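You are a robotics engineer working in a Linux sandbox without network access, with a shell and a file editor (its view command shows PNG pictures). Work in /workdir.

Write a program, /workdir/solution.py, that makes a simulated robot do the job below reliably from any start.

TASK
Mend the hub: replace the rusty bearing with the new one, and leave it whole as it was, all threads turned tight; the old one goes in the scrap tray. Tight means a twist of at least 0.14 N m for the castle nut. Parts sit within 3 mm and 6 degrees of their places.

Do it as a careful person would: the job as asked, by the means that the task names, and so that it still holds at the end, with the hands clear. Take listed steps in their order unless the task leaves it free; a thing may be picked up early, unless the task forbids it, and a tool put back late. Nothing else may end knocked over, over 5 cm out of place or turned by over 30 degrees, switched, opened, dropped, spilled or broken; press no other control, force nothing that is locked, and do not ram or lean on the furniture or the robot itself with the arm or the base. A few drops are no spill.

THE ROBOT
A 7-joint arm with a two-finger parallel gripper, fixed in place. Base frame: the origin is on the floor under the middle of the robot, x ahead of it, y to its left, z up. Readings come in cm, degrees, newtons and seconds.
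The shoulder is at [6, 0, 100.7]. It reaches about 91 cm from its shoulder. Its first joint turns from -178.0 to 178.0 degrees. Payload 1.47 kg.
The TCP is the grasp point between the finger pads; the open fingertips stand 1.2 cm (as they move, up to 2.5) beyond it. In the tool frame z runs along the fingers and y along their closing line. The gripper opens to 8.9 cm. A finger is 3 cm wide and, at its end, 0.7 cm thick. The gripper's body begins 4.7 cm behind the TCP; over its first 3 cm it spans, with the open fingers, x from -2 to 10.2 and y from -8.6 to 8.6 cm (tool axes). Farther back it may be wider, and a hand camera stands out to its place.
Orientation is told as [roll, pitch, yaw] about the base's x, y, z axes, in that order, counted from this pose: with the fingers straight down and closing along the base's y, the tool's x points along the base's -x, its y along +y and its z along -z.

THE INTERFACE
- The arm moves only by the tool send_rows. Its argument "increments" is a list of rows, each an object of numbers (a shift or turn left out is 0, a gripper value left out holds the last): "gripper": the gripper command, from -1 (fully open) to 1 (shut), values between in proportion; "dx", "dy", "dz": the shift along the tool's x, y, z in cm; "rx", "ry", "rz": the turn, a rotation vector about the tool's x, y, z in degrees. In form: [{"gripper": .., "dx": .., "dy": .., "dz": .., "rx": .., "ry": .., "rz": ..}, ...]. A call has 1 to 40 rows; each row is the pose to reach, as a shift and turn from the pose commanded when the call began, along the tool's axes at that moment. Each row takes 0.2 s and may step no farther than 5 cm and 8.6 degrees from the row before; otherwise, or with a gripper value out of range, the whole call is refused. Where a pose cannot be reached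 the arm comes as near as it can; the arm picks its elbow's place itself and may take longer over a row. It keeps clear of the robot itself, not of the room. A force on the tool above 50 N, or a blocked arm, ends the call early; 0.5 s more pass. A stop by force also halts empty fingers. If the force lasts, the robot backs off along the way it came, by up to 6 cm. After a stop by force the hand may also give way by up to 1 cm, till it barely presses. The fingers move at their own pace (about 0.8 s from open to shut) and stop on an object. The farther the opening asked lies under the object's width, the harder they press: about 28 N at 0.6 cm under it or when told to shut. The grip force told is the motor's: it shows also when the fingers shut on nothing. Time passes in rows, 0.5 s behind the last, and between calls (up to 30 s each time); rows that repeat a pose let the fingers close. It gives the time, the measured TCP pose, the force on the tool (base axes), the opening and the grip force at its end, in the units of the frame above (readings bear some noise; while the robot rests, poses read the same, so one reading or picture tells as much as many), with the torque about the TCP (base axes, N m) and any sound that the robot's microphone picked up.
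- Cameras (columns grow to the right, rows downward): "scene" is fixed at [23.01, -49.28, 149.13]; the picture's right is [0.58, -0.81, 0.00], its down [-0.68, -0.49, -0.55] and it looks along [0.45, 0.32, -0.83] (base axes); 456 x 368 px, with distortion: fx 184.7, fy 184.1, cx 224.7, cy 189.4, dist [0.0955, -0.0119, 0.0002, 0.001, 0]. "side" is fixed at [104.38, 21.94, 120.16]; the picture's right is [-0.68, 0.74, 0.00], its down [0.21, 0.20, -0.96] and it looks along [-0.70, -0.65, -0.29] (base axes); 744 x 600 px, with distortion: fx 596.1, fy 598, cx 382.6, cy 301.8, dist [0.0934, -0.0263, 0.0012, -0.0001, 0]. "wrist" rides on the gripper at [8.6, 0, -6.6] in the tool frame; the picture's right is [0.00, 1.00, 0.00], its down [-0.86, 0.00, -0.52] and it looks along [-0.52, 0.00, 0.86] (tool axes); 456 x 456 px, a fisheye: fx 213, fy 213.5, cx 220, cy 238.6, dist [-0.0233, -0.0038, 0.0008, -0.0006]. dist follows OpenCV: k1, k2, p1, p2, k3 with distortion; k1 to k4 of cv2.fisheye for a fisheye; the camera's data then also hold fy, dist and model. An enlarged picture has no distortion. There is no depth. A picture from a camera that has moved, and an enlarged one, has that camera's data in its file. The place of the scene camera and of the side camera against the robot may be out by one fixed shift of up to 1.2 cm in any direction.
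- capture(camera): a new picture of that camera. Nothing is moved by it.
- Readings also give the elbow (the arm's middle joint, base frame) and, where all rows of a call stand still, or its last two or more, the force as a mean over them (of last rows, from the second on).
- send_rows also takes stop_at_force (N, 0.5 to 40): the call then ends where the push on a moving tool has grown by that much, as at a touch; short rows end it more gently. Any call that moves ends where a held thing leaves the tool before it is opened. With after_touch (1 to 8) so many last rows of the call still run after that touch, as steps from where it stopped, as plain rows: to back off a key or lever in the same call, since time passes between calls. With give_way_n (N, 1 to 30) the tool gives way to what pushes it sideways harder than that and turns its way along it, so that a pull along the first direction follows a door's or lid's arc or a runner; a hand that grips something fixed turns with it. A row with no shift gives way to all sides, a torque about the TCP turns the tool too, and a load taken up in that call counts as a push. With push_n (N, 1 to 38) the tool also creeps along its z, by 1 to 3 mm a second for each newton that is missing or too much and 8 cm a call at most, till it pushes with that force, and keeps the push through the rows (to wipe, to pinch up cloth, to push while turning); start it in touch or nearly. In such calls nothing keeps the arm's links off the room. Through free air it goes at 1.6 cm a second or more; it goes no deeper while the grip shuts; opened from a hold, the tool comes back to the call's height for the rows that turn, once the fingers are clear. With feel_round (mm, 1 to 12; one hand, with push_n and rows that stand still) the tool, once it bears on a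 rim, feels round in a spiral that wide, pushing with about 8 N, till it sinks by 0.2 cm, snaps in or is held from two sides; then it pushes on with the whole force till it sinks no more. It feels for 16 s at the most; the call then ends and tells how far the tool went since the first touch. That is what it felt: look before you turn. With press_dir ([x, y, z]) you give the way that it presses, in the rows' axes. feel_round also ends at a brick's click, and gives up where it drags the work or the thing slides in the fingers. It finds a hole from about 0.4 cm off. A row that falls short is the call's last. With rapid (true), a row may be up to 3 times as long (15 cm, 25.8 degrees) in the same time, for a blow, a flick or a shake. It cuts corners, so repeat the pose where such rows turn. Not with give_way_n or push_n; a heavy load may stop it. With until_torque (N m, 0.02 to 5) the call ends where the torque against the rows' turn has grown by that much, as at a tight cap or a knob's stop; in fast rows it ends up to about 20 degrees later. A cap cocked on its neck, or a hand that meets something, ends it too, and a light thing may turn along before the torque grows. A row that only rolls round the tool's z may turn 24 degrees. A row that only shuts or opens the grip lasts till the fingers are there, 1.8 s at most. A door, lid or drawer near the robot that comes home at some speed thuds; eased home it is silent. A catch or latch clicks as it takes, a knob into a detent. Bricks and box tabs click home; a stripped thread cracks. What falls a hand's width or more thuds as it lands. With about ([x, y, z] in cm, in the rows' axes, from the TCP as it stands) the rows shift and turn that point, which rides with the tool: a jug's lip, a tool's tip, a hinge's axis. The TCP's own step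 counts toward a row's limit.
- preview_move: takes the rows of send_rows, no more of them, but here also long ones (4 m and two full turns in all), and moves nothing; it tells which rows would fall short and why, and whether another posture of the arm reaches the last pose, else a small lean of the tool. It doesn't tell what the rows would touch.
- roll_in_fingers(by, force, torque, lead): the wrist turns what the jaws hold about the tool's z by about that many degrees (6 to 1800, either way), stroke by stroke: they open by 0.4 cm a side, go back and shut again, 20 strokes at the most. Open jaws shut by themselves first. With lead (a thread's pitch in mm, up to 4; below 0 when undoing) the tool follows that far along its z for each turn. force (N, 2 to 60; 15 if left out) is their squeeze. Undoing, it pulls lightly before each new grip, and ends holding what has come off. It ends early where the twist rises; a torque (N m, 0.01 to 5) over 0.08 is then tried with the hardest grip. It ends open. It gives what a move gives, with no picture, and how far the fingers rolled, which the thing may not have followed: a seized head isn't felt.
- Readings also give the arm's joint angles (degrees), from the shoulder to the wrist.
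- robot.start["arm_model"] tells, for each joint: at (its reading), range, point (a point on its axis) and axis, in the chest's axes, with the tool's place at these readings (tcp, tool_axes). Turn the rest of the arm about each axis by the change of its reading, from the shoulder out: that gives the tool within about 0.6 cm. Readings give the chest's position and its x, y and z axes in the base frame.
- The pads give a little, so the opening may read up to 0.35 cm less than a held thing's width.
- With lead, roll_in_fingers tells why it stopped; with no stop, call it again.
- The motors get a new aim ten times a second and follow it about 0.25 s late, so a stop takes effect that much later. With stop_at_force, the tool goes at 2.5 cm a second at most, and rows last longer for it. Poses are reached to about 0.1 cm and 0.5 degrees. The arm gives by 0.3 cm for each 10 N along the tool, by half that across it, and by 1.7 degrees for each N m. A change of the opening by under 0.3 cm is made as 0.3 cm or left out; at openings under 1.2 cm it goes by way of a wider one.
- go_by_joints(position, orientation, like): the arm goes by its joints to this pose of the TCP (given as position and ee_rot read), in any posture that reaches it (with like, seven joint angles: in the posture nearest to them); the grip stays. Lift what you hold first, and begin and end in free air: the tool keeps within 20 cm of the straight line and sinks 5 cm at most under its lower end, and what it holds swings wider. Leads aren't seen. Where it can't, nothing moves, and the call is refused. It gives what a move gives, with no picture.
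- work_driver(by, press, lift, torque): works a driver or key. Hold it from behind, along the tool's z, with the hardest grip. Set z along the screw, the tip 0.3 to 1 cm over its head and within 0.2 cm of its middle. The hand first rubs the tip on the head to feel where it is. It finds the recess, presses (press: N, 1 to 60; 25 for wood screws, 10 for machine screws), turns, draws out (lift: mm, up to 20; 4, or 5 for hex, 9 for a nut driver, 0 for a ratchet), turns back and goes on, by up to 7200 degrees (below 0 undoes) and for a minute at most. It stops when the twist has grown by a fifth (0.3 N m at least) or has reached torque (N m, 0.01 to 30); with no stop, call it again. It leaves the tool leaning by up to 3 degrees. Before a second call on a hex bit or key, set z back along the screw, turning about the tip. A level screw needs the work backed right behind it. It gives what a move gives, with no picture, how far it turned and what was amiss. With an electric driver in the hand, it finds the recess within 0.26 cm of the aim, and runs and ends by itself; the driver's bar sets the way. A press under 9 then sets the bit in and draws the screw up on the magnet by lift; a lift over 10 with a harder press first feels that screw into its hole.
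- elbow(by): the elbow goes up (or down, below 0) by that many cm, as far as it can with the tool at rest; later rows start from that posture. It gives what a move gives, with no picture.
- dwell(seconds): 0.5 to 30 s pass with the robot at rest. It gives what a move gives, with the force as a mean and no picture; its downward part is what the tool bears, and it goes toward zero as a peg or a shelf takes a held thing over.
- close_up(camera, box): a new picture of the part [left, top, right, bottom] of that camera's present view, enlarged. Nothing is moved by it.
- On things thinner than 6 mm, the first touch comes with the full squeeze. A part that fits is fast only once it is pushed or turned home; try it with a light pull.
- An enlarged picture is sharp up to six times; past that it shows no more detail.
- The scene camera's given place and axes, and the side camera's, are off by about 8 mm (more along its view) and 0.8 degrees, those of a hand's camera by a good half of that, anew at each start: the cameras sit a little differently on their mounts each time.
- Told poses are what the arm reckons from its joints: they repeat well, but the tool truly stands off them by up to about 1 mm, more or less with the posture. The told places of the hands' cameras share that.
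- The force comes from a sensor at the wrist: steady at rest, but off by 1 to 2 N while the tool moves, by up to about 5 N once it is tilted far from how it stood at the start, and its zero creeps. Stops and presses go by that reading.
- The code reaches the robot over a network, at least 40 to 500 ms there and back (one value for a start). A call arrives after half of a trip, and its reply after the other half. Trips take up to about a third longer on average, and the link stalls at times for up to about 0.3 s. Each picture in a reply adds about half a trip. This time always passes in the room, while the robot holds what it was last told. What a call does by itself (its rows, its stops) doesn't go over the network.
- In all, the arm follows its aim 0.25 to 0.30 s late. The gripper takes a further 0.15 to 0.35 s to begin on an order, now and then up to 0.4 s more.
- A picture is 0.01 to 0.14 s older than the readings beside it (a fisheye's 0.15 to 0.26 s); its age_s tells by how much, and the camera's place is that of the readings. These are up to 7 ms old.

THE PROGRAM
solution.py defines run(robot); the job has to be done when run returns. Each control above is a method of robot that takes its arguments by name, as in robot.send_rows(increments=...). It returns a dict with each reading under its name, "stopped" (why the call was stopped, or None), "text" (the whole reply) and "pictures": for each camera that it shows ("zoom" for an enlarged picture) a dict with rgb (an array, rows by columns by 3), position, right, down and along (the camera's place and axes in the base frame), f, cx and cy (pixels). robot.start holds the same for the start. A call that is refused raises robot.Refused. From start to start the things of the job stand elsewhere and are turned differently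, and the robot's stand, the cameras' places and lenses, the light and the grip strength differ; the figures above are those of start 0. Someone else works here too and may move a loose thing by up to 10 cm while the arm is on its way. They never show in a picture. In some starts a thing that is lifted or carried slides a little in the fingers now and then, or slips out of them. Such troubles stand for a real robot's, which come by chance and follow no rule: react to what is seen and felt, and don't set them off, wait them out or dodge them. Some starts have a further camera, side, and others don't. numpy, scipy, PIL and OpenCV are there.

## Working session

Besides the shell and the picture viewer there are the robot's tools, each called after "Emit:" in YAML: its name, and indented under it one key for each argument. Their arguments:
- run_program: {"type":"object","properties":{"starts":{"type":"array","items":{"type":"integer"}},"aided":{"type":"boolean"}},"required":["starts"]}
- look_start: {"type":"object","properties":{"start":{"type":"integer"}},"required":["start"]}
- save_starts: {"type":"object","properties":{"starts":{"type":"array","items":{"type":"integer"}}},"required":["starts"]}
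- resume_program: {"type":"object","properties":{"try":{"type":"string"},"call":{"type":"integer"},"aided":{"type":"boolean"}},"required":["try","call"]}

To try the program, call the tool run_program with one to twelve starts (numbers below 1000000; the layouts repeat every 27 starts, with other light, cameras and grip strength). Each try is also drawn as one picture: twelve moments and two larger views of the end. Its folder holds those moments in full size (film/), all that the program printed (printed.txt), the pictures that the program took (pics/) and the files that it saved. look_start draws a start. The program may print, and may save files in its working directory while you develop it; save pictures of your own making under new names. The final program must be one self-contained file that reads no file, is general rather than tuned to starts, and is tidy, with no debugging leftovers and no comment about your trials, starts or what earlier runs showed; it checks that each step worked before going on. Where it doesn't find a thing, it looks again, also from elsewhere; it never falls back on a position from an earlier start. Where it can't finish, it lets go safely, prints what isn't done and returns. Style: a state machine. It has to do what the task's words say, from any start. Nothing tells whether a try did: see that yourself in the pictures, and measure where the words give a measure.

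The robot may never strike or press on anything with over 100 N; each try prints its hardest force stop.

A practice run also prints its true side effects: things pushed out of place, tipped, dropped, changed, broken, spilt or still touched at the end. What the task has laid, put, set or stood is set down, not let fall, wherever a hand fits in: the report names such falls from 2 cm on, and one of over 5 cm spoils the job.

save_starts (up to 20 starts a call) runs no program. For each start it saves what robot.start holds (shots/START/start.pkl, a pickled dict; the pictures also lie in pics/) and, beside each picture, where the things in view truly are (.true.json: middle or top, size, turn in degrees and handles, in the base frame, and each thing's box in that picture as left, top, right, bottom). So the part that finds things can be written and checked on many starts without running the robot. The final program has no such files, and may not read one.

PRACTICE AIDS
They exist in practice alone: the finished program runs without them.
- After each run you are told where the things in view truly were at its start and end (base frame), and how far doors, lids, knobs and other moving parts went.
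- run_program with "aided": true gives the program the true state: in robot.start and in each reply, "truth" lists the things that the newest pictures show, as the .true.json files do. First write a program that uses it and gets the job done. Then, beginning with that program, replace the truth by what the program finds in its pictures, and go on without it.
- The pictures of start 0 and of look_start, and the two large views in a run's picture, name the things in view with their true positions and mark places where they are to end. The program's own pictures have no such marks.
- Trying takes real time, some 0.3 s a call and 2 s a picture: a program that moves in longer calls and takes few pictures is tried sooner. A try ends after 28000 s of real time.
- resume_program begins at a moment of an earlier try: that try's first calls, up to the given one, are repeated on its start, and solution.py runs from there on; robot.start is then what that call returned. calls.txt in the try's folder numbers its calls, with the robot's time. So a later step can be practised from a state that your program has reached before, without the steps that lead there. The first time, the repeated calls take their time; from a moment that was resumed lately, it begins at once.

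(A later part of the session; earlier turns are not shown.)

```bash
cd /workdir; cat > dev/stack.py <<'EOF'
import sys, glob, cv2, numpy as np
ims = []
for d in sorted(glob.glob(f'runs/{sys.argv[1]}_*')):
    calls = [l.split() for l in open(d + '/calls.txt')]
    pics = [c for c in calls if c[-1] in ('close_up', 'capture')]
    last = max(int(c[0]) for c in calls if c[-1] == 'roll_in_fingers')
    k = next(i for i, c in enumerate(pics) if int(c[0]) > last)
    files = [f for f in sorted(glob.glob(d + '/pics/*.png')) if not f.split('/')[-1].startswith('000')]
    im = cv2.resize(cv2.imread(files[k - len(pics)]), (240, 240), interpolation=cv2.INTER_AREA)
    cv2.putText(im, d.split('start')[1], (4, 16), 0, 0.55, (0, 255, 255), 1); ims.append(im)
while len(ims) % 4: ims.append(ims[0] * 0)
cv2.imwrite('pics/s.png', np.vstack([np.hstack(ims[i:i + 4]) for i in range(0, len(ims), 4)]))
EOF
python dev/stack.py 085
```

```text
(no output)
```

View /workdir/pics/s.png

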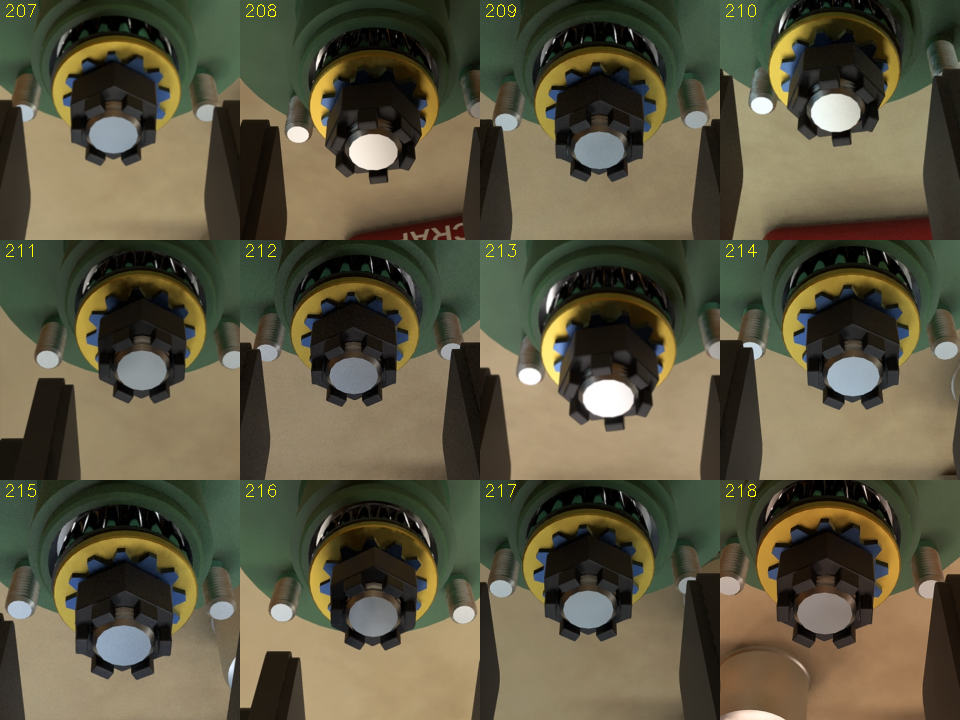

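Emit:
run_program:
  starts: [10007,20011,30013,40031,50021,60017,70001,80039,90053,123457,234571,345679]

```text
start 10007: the program ran to its end; ended at 1033 s after 458 calls; force stops 0; side effects: none; picture: runs/086_start10007/film.png
truly, at the start (base frame, cm): new bearing middle [45.9, -41.7, 74.8], turned 106.0 degrees; flanged hub body middle [65.8, -30.4, 80.6], turned -135.0 degrees; dust cap middle [65.8, -30.4, 85.5], turned -135.0 degrees; scrap top [58.8, -47.3, 74.4], turned -127.0 degrees; finned cylinder middle [40.3, -19.1, 77.3], turned -45.0 degrees
truly, at the end (base frame, cm): new bearing middle [65.8, -30.4, 78.2], turned 106.0 degrees; flanged hub body middle [65.9, -30.4, 80.6], turned -136.0 degrees; dust cap middle [65.9, -30.4, 85.5], turned -136.0 degrees; rusty bearing middle [58.8, -47.5, 75.2], turned -134.0 degrees; scrap top [58.8, -47.3, 74.4], turned -127.0 degrees; finned cylinder middle [40.3, -19.1, 77.3], turned -45.0 degrees; copper head gasket middle [67.2, 2.2, 74.1], turned -125.0 degrees
The hub is mended.

start 20011: the program ran to its end; ended at 1297 s after 573 calls; force stops 0; side effects: none; picture: runs/086_start20011/film.png
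truly, at the start (base frame, cm): new bearing middle [35.8, -45.8, 74.8], turned 92.0 degrees; flanged hub body middle [62.2, -33.9, 80.6], turned -135.0 degrees; dust cap middle [62.2, -33.9, 85.5], turned -135.0 degrees; scrap top [49.2, -53.6, 74.4], turned -132.0 degrees; finned cylinder middle [36.8, -22.6, 77.3], turned -45.0 degrees
truly, at the end (base frame, cm): new bearing middle [62.2, -33.9, 78.2], turned 90.0 degrees; flanged hub body middle [62.3, -33.9, 80.6], turned -135.0 degrees; dust cap middle [62.3, -33.9, 85.5], turned -135.0 degrees; rusty bearing middle [49.3, -53.6, 75.2], turned -132.0 degrees; scrap top [49.2, -53.6, 74.4], turned -132.0 degrees; finned cylinder middle [36.8, -22.6, 77.3], turned -45.0 degrees; copper head gasket middle [63.7, -1.4, 74.1], turned -125.0 degrees
Trouble with unscrewing the castle nut: the part slipped out of the fingers
Trouble with lifting the hub off: the part slipped out of the fingers
Trouble with seating the new bearing: the part slipped out of the fingers
The hub is mended.

start 30013: the program ran to its end; ended at 1038 s after 481 calls; force stops 0; side effects: none; picture: runs/086_start30013/film.png
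truly, at the start (base frame, cm): new bearing middle [50.1, -47.4, 74.8], turned 62.0 degrees; flanged hub body middle [62.2, -41.0, 80.6], turned -135.0 degrees; dust cap middle [62.2, -41.0, 85.5], turned -135.0 degrees; scrap top [31.0, -52.5, 74.4], turned 135.0 degrees; finned cylinder middle [36.8, -29.7, 77.3], turned -45.0 degrees
truly, at the end (base frame, cm): new bearing middle [62.2, -41.1, 78.2], turned 108.0 degrees; flanged hub body middle [62.2, -41.1, 80.6], turned -136.0 degrees; dust cap middle [62.2, -41.1, 85.5], turned -134.0 degrees; rusty bearing middle [31.1, -52.3, 75.2], turned -135.0 degrees; scrap top [31.0, -52.5, 74.4], turned 135.0 degrees; finned cylinder middle [36.8, -29.7, 77.3], turned -45.0 degrees; copper head gasket middle [63.7, -8.4, 74.1], turned -125.0 degrees
The hub is mended.

start 40031: the program ran to its end; ended at 1256 s after 581 calls; force stops 0; side effects: none; picture: runs/086_start40031/film.png
truly, at the start (base frame, cm): new bearing middle [45.9, -41.7, 74.8], turned 106.0 degrees; flanged hub body middle [65.8, -30.4, 80.6], turned -135.0 degrees; dust cap middle [65.8, -30.4, 85.5], turned -135.0 degrees; scrap top [58.8, -47.3, 74.4], turned -127.0 degrees; finned cylinder middle [40.3, -19.1, 77.3], turned -45.0 degrees; copper head gasket middle [67.2, 2.2, 74.1], turned -125.0 degrees
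truly, at the end (base frame, cm): new bearing middle [65.8, -30.4, 78.2], turned 106.0 degrees; flanged hub body middle [65.8, -30.4, 80.6], turned -135.0 degrees; dust cap middle [65.8, -30.4, 85.5], turned -136.0 degrees; rusty bearing middle [58.9, -47.3, 75.2], turned -134.0 degrees; scrap top [58.8, -47.4, 74.4], turned -127.0 degrees; finned cylinder middle [40.3, -19.1, 77.3], turned -45.0 degrees; copper head gasket middle [67.2, 2.2, 74.1], turned -125.0 degrees
Trouble with putting the castle nut back: the part slipped out of the fingers
Trouble with putting the castle nut back: the fingers were stopped above the castle nut
Trouble with putting the castle nut back: a pose is out of reach
The hub is mended.

start 50021: the program ran to its end; ended at 999 s after 468 calls; force stops 0; side effects: none; picture: runs/086_start50021/film.png
truly, at the start (base frame, cm): new bearing middle [45.9, -41.7, 74.8], turned 106.0 degrees; flanged hub body middle [65.8, -30.4, 80.6], turned -135.0 degrees; dust cap middle [65.8, -30.4, 85.5], turned -135.0 degrees; scrap top [58.8, -47.3, 74.4], turned -127.0 degrees; finned cylinder middle [40.3, -19.1, 77.3], turned -45.0 degrees
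truly, at the end (base frame, cm): new bearing middle [65.8, -30.4, 78.2], turned 106.0 degrees; flanged hub body middle [65.8, -30.4, 80.6], turned -136.0 degrees; dust cap middle [65.8, -30.4, 85.5], turned -135.0 degrees; rusty bearing middle [59.0, -47.4, 75.2], turned -134.0 degrees; scrap top [58.8, -47.3, 74.4], turned -127.0 degrees; finned cylinder middle [40.3, -19.1, 77.3], turned -45.0 degrees; copper head gasket middle [67.2, 2.2, 74.1], turned -125.0 degrees
The hub is mended.

start 60017: the program ran to its end; ended at 1144 s after 546 calls; force stops 0; side effects: none; picture: runs/086_start60017/film.png
truly, at the start (base frame, cm): new bearing middle [49.9, -30.4, 74.8], turned 164.0 degrees; flanged hub body middle [58.7, -37.5, 80.6], turned -135.0 degrees; dust cap middle [58.7, -37.5, 85.5], turned -135.0 degrees; scrap top [47.4, -55.3, 74.4], turned 145.0 degrees; finned cylinder middle [33.2, -26.2, 77.3], turned -45.0 degrees; scrap tray middle [47.4, -55.3, 75.5], turned 145.0 degrees
truly, at the end (base frame, cm): new bearing middle [58.7, -37.5, 78.2], turned -148.0 degrees; flanged hub body middle [58.7, -37.6, 80.6], turned -132.0 degrees; dust cap middle [58.7, -37.6, 85.5], turned -123.0 degrees; rusty bearing middle [47.4, -55.3, 75.2], turned 165.0 degrees; scrap top [47.4, -55.3, 74.4], turned 145.0 degrees; finned cylinder middle [33.2, -26.2, 77.3], turned -45.0 degrees; copper head gasket middle [60.1, -4.9, 74.1], turned -125.0 degrees
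Trouble with putting the castle nut back: the fingers did not close on the castle nut
The hub is mended.

start 70001: the program ran to its end; ended at 1070 s after 512 calls; force stops 0; side effects: none; picture: runs/086_start70001/film.png
truly, at the start (base frame, cm): new bearing middle [45.9, -41.7, 74.8], turned 106.0 degrees; flanged hub body middle [65.8, -30.4, 80.6], turned -135.0 degrees; dust cap middle [65.8, -30.4, 85.5], turned -135.0 degrees; scrap top [58.8, -47.3, 74.4], turned -127.0 degrees; finned cylinder middle [40.3, -19.1, 77.3], turned -45.0 degrees
truly, at the end (base frame, cm): new bearing middle [65.8, -30.4, 78.2], turned 106.0 degrees; flanged hub body middle [65.8, -30.5, 80.6], turned -135.0 degrees; dust cap middle [65.8, -30.5, 85.5], turned -135.0 degrees; rusty bearing middle [58.9, -47.3, 75.2], turned -136.0 degrees; scrap top [58.8, -47.3, 74.4], turned -127.0 degrees; finned cylinder middle [40.3, -19.1, 77.3], turned -45.0 degrees; copper head gasket middle [67.2, 2.2, 74.1], turned -125.0 degrees
Trouble with lifting the hub off: the part slipped out of the fingers
The hub is mended.

start 80039: the program ran to its end; ended at 1064 s after 501 calls; force stops 0; side effects: none; picture: runs/086_start80039/film.png
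truly, at the start (base frame, cm): new bearing middle [12.4, -65.1, 74.8], turned -44.0 degrees; flanged hub body middle [25.0, -63.0, 80.6], turned -180.0 degrees; dust cap middle [25.0, -63.0, 85.5], turned -180.0 degrees; scrap top [-0.5, -55.1, 74.4], turned -15.0 degrees; scrap tray middle [-0.5, -55.1, 75.5], turned -15.0 degrees
truly, at the end (base frame, cm): new bearing middle [25.0, -63.0, 78.2], turned -58.0 degrees; flanged hub body middle [25.0, -63.1, 80.6], turned 180.0 degrees; dust cap middle [25.0, -63.1, 85.5], turned 179.0 degrees; rusty bearing middle [-0.4, -55.0, 75.2], turned -180.0 degrees; scrap top [-0.5, -55.1, 74.4], turned -15.0 degrees; finned cylinder middle [15.0, -37.0, 77.3], turned -90.0 degrees; copper head gasket middle [49.0, -41.0, 74.1], turned -170.0 degrees
The hub is mended.

start 90053: the program ran to its end; ended at 1175 s after 507 calls; force stops 0; side effects: none; picture: runs/086_start90053/film.png
truly, at the start (base frame, cm): new bearing middle [48.8, 1.0, 74.8], turned 144.0 degrees; flanged hub body middle [63.0, 20.0, 80.6], turned -90.0 degrees; dust cap middle [63.0, 20.0, 85.5], turned -90.0 degrees; scrap top [64.8, -10.7, 74.4], turned -63.0 degrees; finned cylinder middle [37.0, 10.0, 77.3], turned 0.0 degrees; scrap tray middle [64.8, -10.7, 75.5], turned -63.0 degrees
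truly, at the end (base frame, cm): new bearing middle [63.0, 20.0, 78.2], turned 84.0 degrees; flanged hub body middle [63.0, 20.0, 80.6], turned -90.0 degrees; dust cap middle [63.0, 20.0, 85.5], turned -91.0 degrees; rusty bearing middle [64.8, -10.5, 75.2], turned -59.0 degrees; scrap top [64.8, -10.7, 74.4], turned -63.0 degrees; finned cylinder middle [37.0, 10.0, 77.3], turned 0.0 degrees; copper head gasket middle [41.0, 44.0, 74.1], turned -80.0 degrees
The hub is mended.

start 123457: the program ran to its end; ended at 1095 s after 511 calls; force stops 0; side effects: none; picture: runs/086_start123457/film.png
truly, at the start (base frame, cm): new bearing middle [39.8, -40.1, 74.8], turned 76.0 degrees; flanged hub body middle [58.7, -37.5, 80.6], turned -135.0 degrees; dust cap middle [58.7, -37.5, 85.5], turned -135.0 degrees; scrap top [48.5, -49.2, 74.4], turned 116.0 degrees; copper head gasket middle [60.1, -4.9, 74.1], turned -125.0 degrees; finned cylinder middle [33.2, -26.2, 77.3], turned -45.0 degrees
truly, at the end (base frame, cm): new bearing middle [58.6, -37.5, 78.2], turned 76.0 degrees; flanged hub body middle [58.6, -37.5, 80.6], turned -136.0 degrees; dust cap middle [58.6, -37.5, 85.5], turned -135.0 degrees; rusty bearing middle [48.5, -49.2, 75.2], turned -75.0 degrees; scrap top [48.5, -49.2, 74.4], turned 116.0 degrees; finned cylinder middle [33.2, -26.2, 77.3], turned -45.0 degrees; copper head gasket middle [60.1, -4.9, 74.1], turned -125.0 degrees
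The hub is mended.

start 234571: the program ran to its end; ended at 1231 s after 484 calls; force stops 0; side effects: none; picture: runs/086_start234571/film.png
truly, at the start (base frame, cm): new bearing middle [55.9, -32.7, 74.8], turned 122.0 degrees; flanged hub body middle [69.3, -26.9, 80.6], turned -135.0 degrees; dust cap middle [69.3, -26.9, 85.5], turned -135.0 degrees; scrap top [49.9, -47.3, 74.4], turned -118.0 degrees; finned cylinder middle [43.8, -15.6, 77.3], turned -45.0 degrees; scrap tray middle [49.9, -47.3, 75.5], turned -118.0 degrees
truly, at the end (base frame, cm): new bearing middle [69.4, -26.9, 78.2], turned 92.0 degrees; flanged hub body middle [69.3, -26.9, 80.6], turned -135.0 degrees; dust cap middle [69.3, -26.9, 85.5], turned -136.0 degrees; rusty bearing middle [49.9, -47.2, 75.2], turned -105.0 degrees; scrap top [49.9, -47.3, 74.4], turned -118.0 degrees; finned cylinder middle [43.8, -15.6, 77.3], turned -45.0 degrees; copper head gasket middle [70.7, 5.7, 74.1], turned -125.0 degrees
The hub is mended.

start 345679: the program ran to its end; ended at 963 s after 478 calls; force stops 0; side effects: none; picture: runs/086_start345679/film.png
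truly, at the start (base frame, cm): new bearing middle [53.8, -17.4, 74.8], turned -36.0 degrees; flanged hub body middle [65.8, -30.4, 80.6], turned -135.0 degrees; dust cap middle [65.8, -30.4, 85.5], turned -135.0 degrees; scrap top [50.1, -45.8, 74.4], turned -165.0 degrees; finned cylinder middle [40.3, -19.1, 77.3], turned -45.0 degrees
truly, at the end (base frame, cm): new bearing middle [65.7, -30.4, 78.2], turned 8.0 degrees; flanged hub body middle [65.8, -30.5, 80.6], turned -134.0 degrees; dust cap middle [65.8, -30.5, 85.5], turned -135.0 degrees; rusty bearing middle [50.1, -45.6, 75.2], turned -163.0 degrees; scrap top [50.1, -45.8, 74.4], turned -165.0 degrees; finned cylinder middle [40.3, -19.1, 77.3], turned -45.0 degrees; copper head gasket middle [67.2, 2.2, 74.1], turned -125.0 degrees
The hub is mended.
```

```bash
cd /workdir; python dev/stack.py 086; cmp solution.py runs/086_start10007/solution.py && echo same file
```

```text
same file
```

View /workdir/pics/s.png

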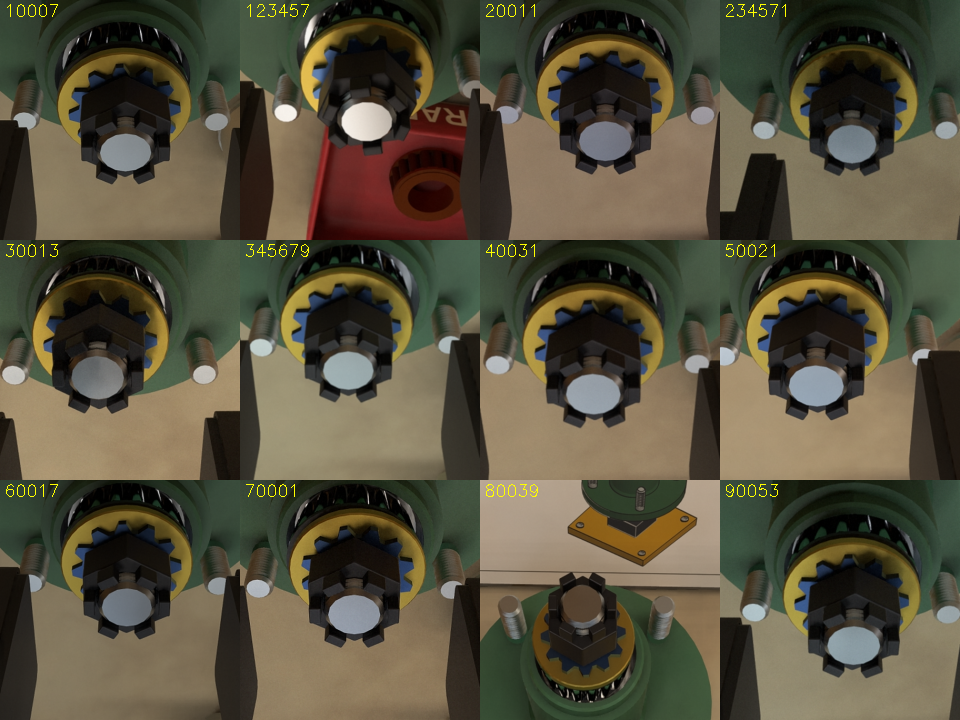

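```bash
cd /workdir; for d in runs/085_* runs/086_*; do echo -n "${d#runs/} rolls at: "; grep roll_in $d/calls.txt | awk '{printf "%s ", $1}'; echo; done; cat runs/08[56]_*/printed.txt | sort | uniq -c; head -12 solution.py; tail -4 solution.py
```

```text
085_start207 rolls at: 117 118 119 405 424 425 
085_start208 rolls at: 115 116 117 392 411 412 
085_start209 rolls at: 117 118 119 406 429 430 
085_start210 rolls at: 145 146 147 486 503 504 
085_start211 rolls at: 115 116 117 391 411 412 
085_start212 rolls at: 113 114 115 393 412 413 
085_start213 rolls at: 116 117 118 453 470 471 
085_start214 rolls at: 110 111 112 404 424 425 
085_start215 rolls at: 121 122 123 416 433 434 
085_start216 rolls at: 120 121 122 430 451 452 
085_start217 rolls at: 109 110 111 463 483 484 
085_start218 rolls at: 105 106 107 393 413 414 
086_start10007 rolls at: 109 110 111 383 400 401 
086_start123457 rolls at: 116 117 118 428 448 449 
086_start20011 rolls at: 120 121 122 498 515 516 
086_start234571 rolls at: 119 120 121 405 422 423 
086_start30013 rolls at: 113 114 115 400 423 424 
086_start345679 rolls at: 110 111 112 399 416 417 
086_start40031 rolls at: 112 113 114 492 513 514 
086_start50021 rolls at: 109 110 111 387 407 408 
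086_start60017 rolls at: 113 114 115 462 482 483 
086_start70001 rolls at: 113 114 115 423 445 446 
086_start80039 rolls at: 121 122 123 405 430 431 
086_start90053 rolls at: 114 115 116 417 440 441 
     24 The hub is mended.
      2 Trouble with lifting the hub off: the part slipped out of the fingers
      1 Trouble with putting the castle nut back: a pose is out of reach
      1 Trouble with putting the castle nut back: the fingers did not close on the castle nut
      1 Trouble with putting the castle nut back: the fingers were stopped above the castle nut
      3 Trouble with putting the castle nut back: the part slipped out of the fingers
      1 Trouble with seating the new bearing: the part slipped out of the fingers
      1 Trouble with taking the dust cap off: the part slipped out of the fingers
      1 Trouble with unscrewing the castle nut: the part slipped out of the fingers
"""Replace the hub's rusty inner bearing.

The robot finds the hub, calibrates its wrist camera on it and maps the bench. It takes off the dust
cap and the castle nut, lifts off the hub with the outer bearing and the washers riding in it, lays
the rusty bearing in the scrap tray, seats the new one and builds everything up again. Each state
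looks before it acts and checks what it did; a part that was dropped or moved is searched for.

Lengths are in cm, angles in degrees, forces in N.
"""
import collections
import contextlib
import copy


def run(robot):
    Job(robot).run()
```

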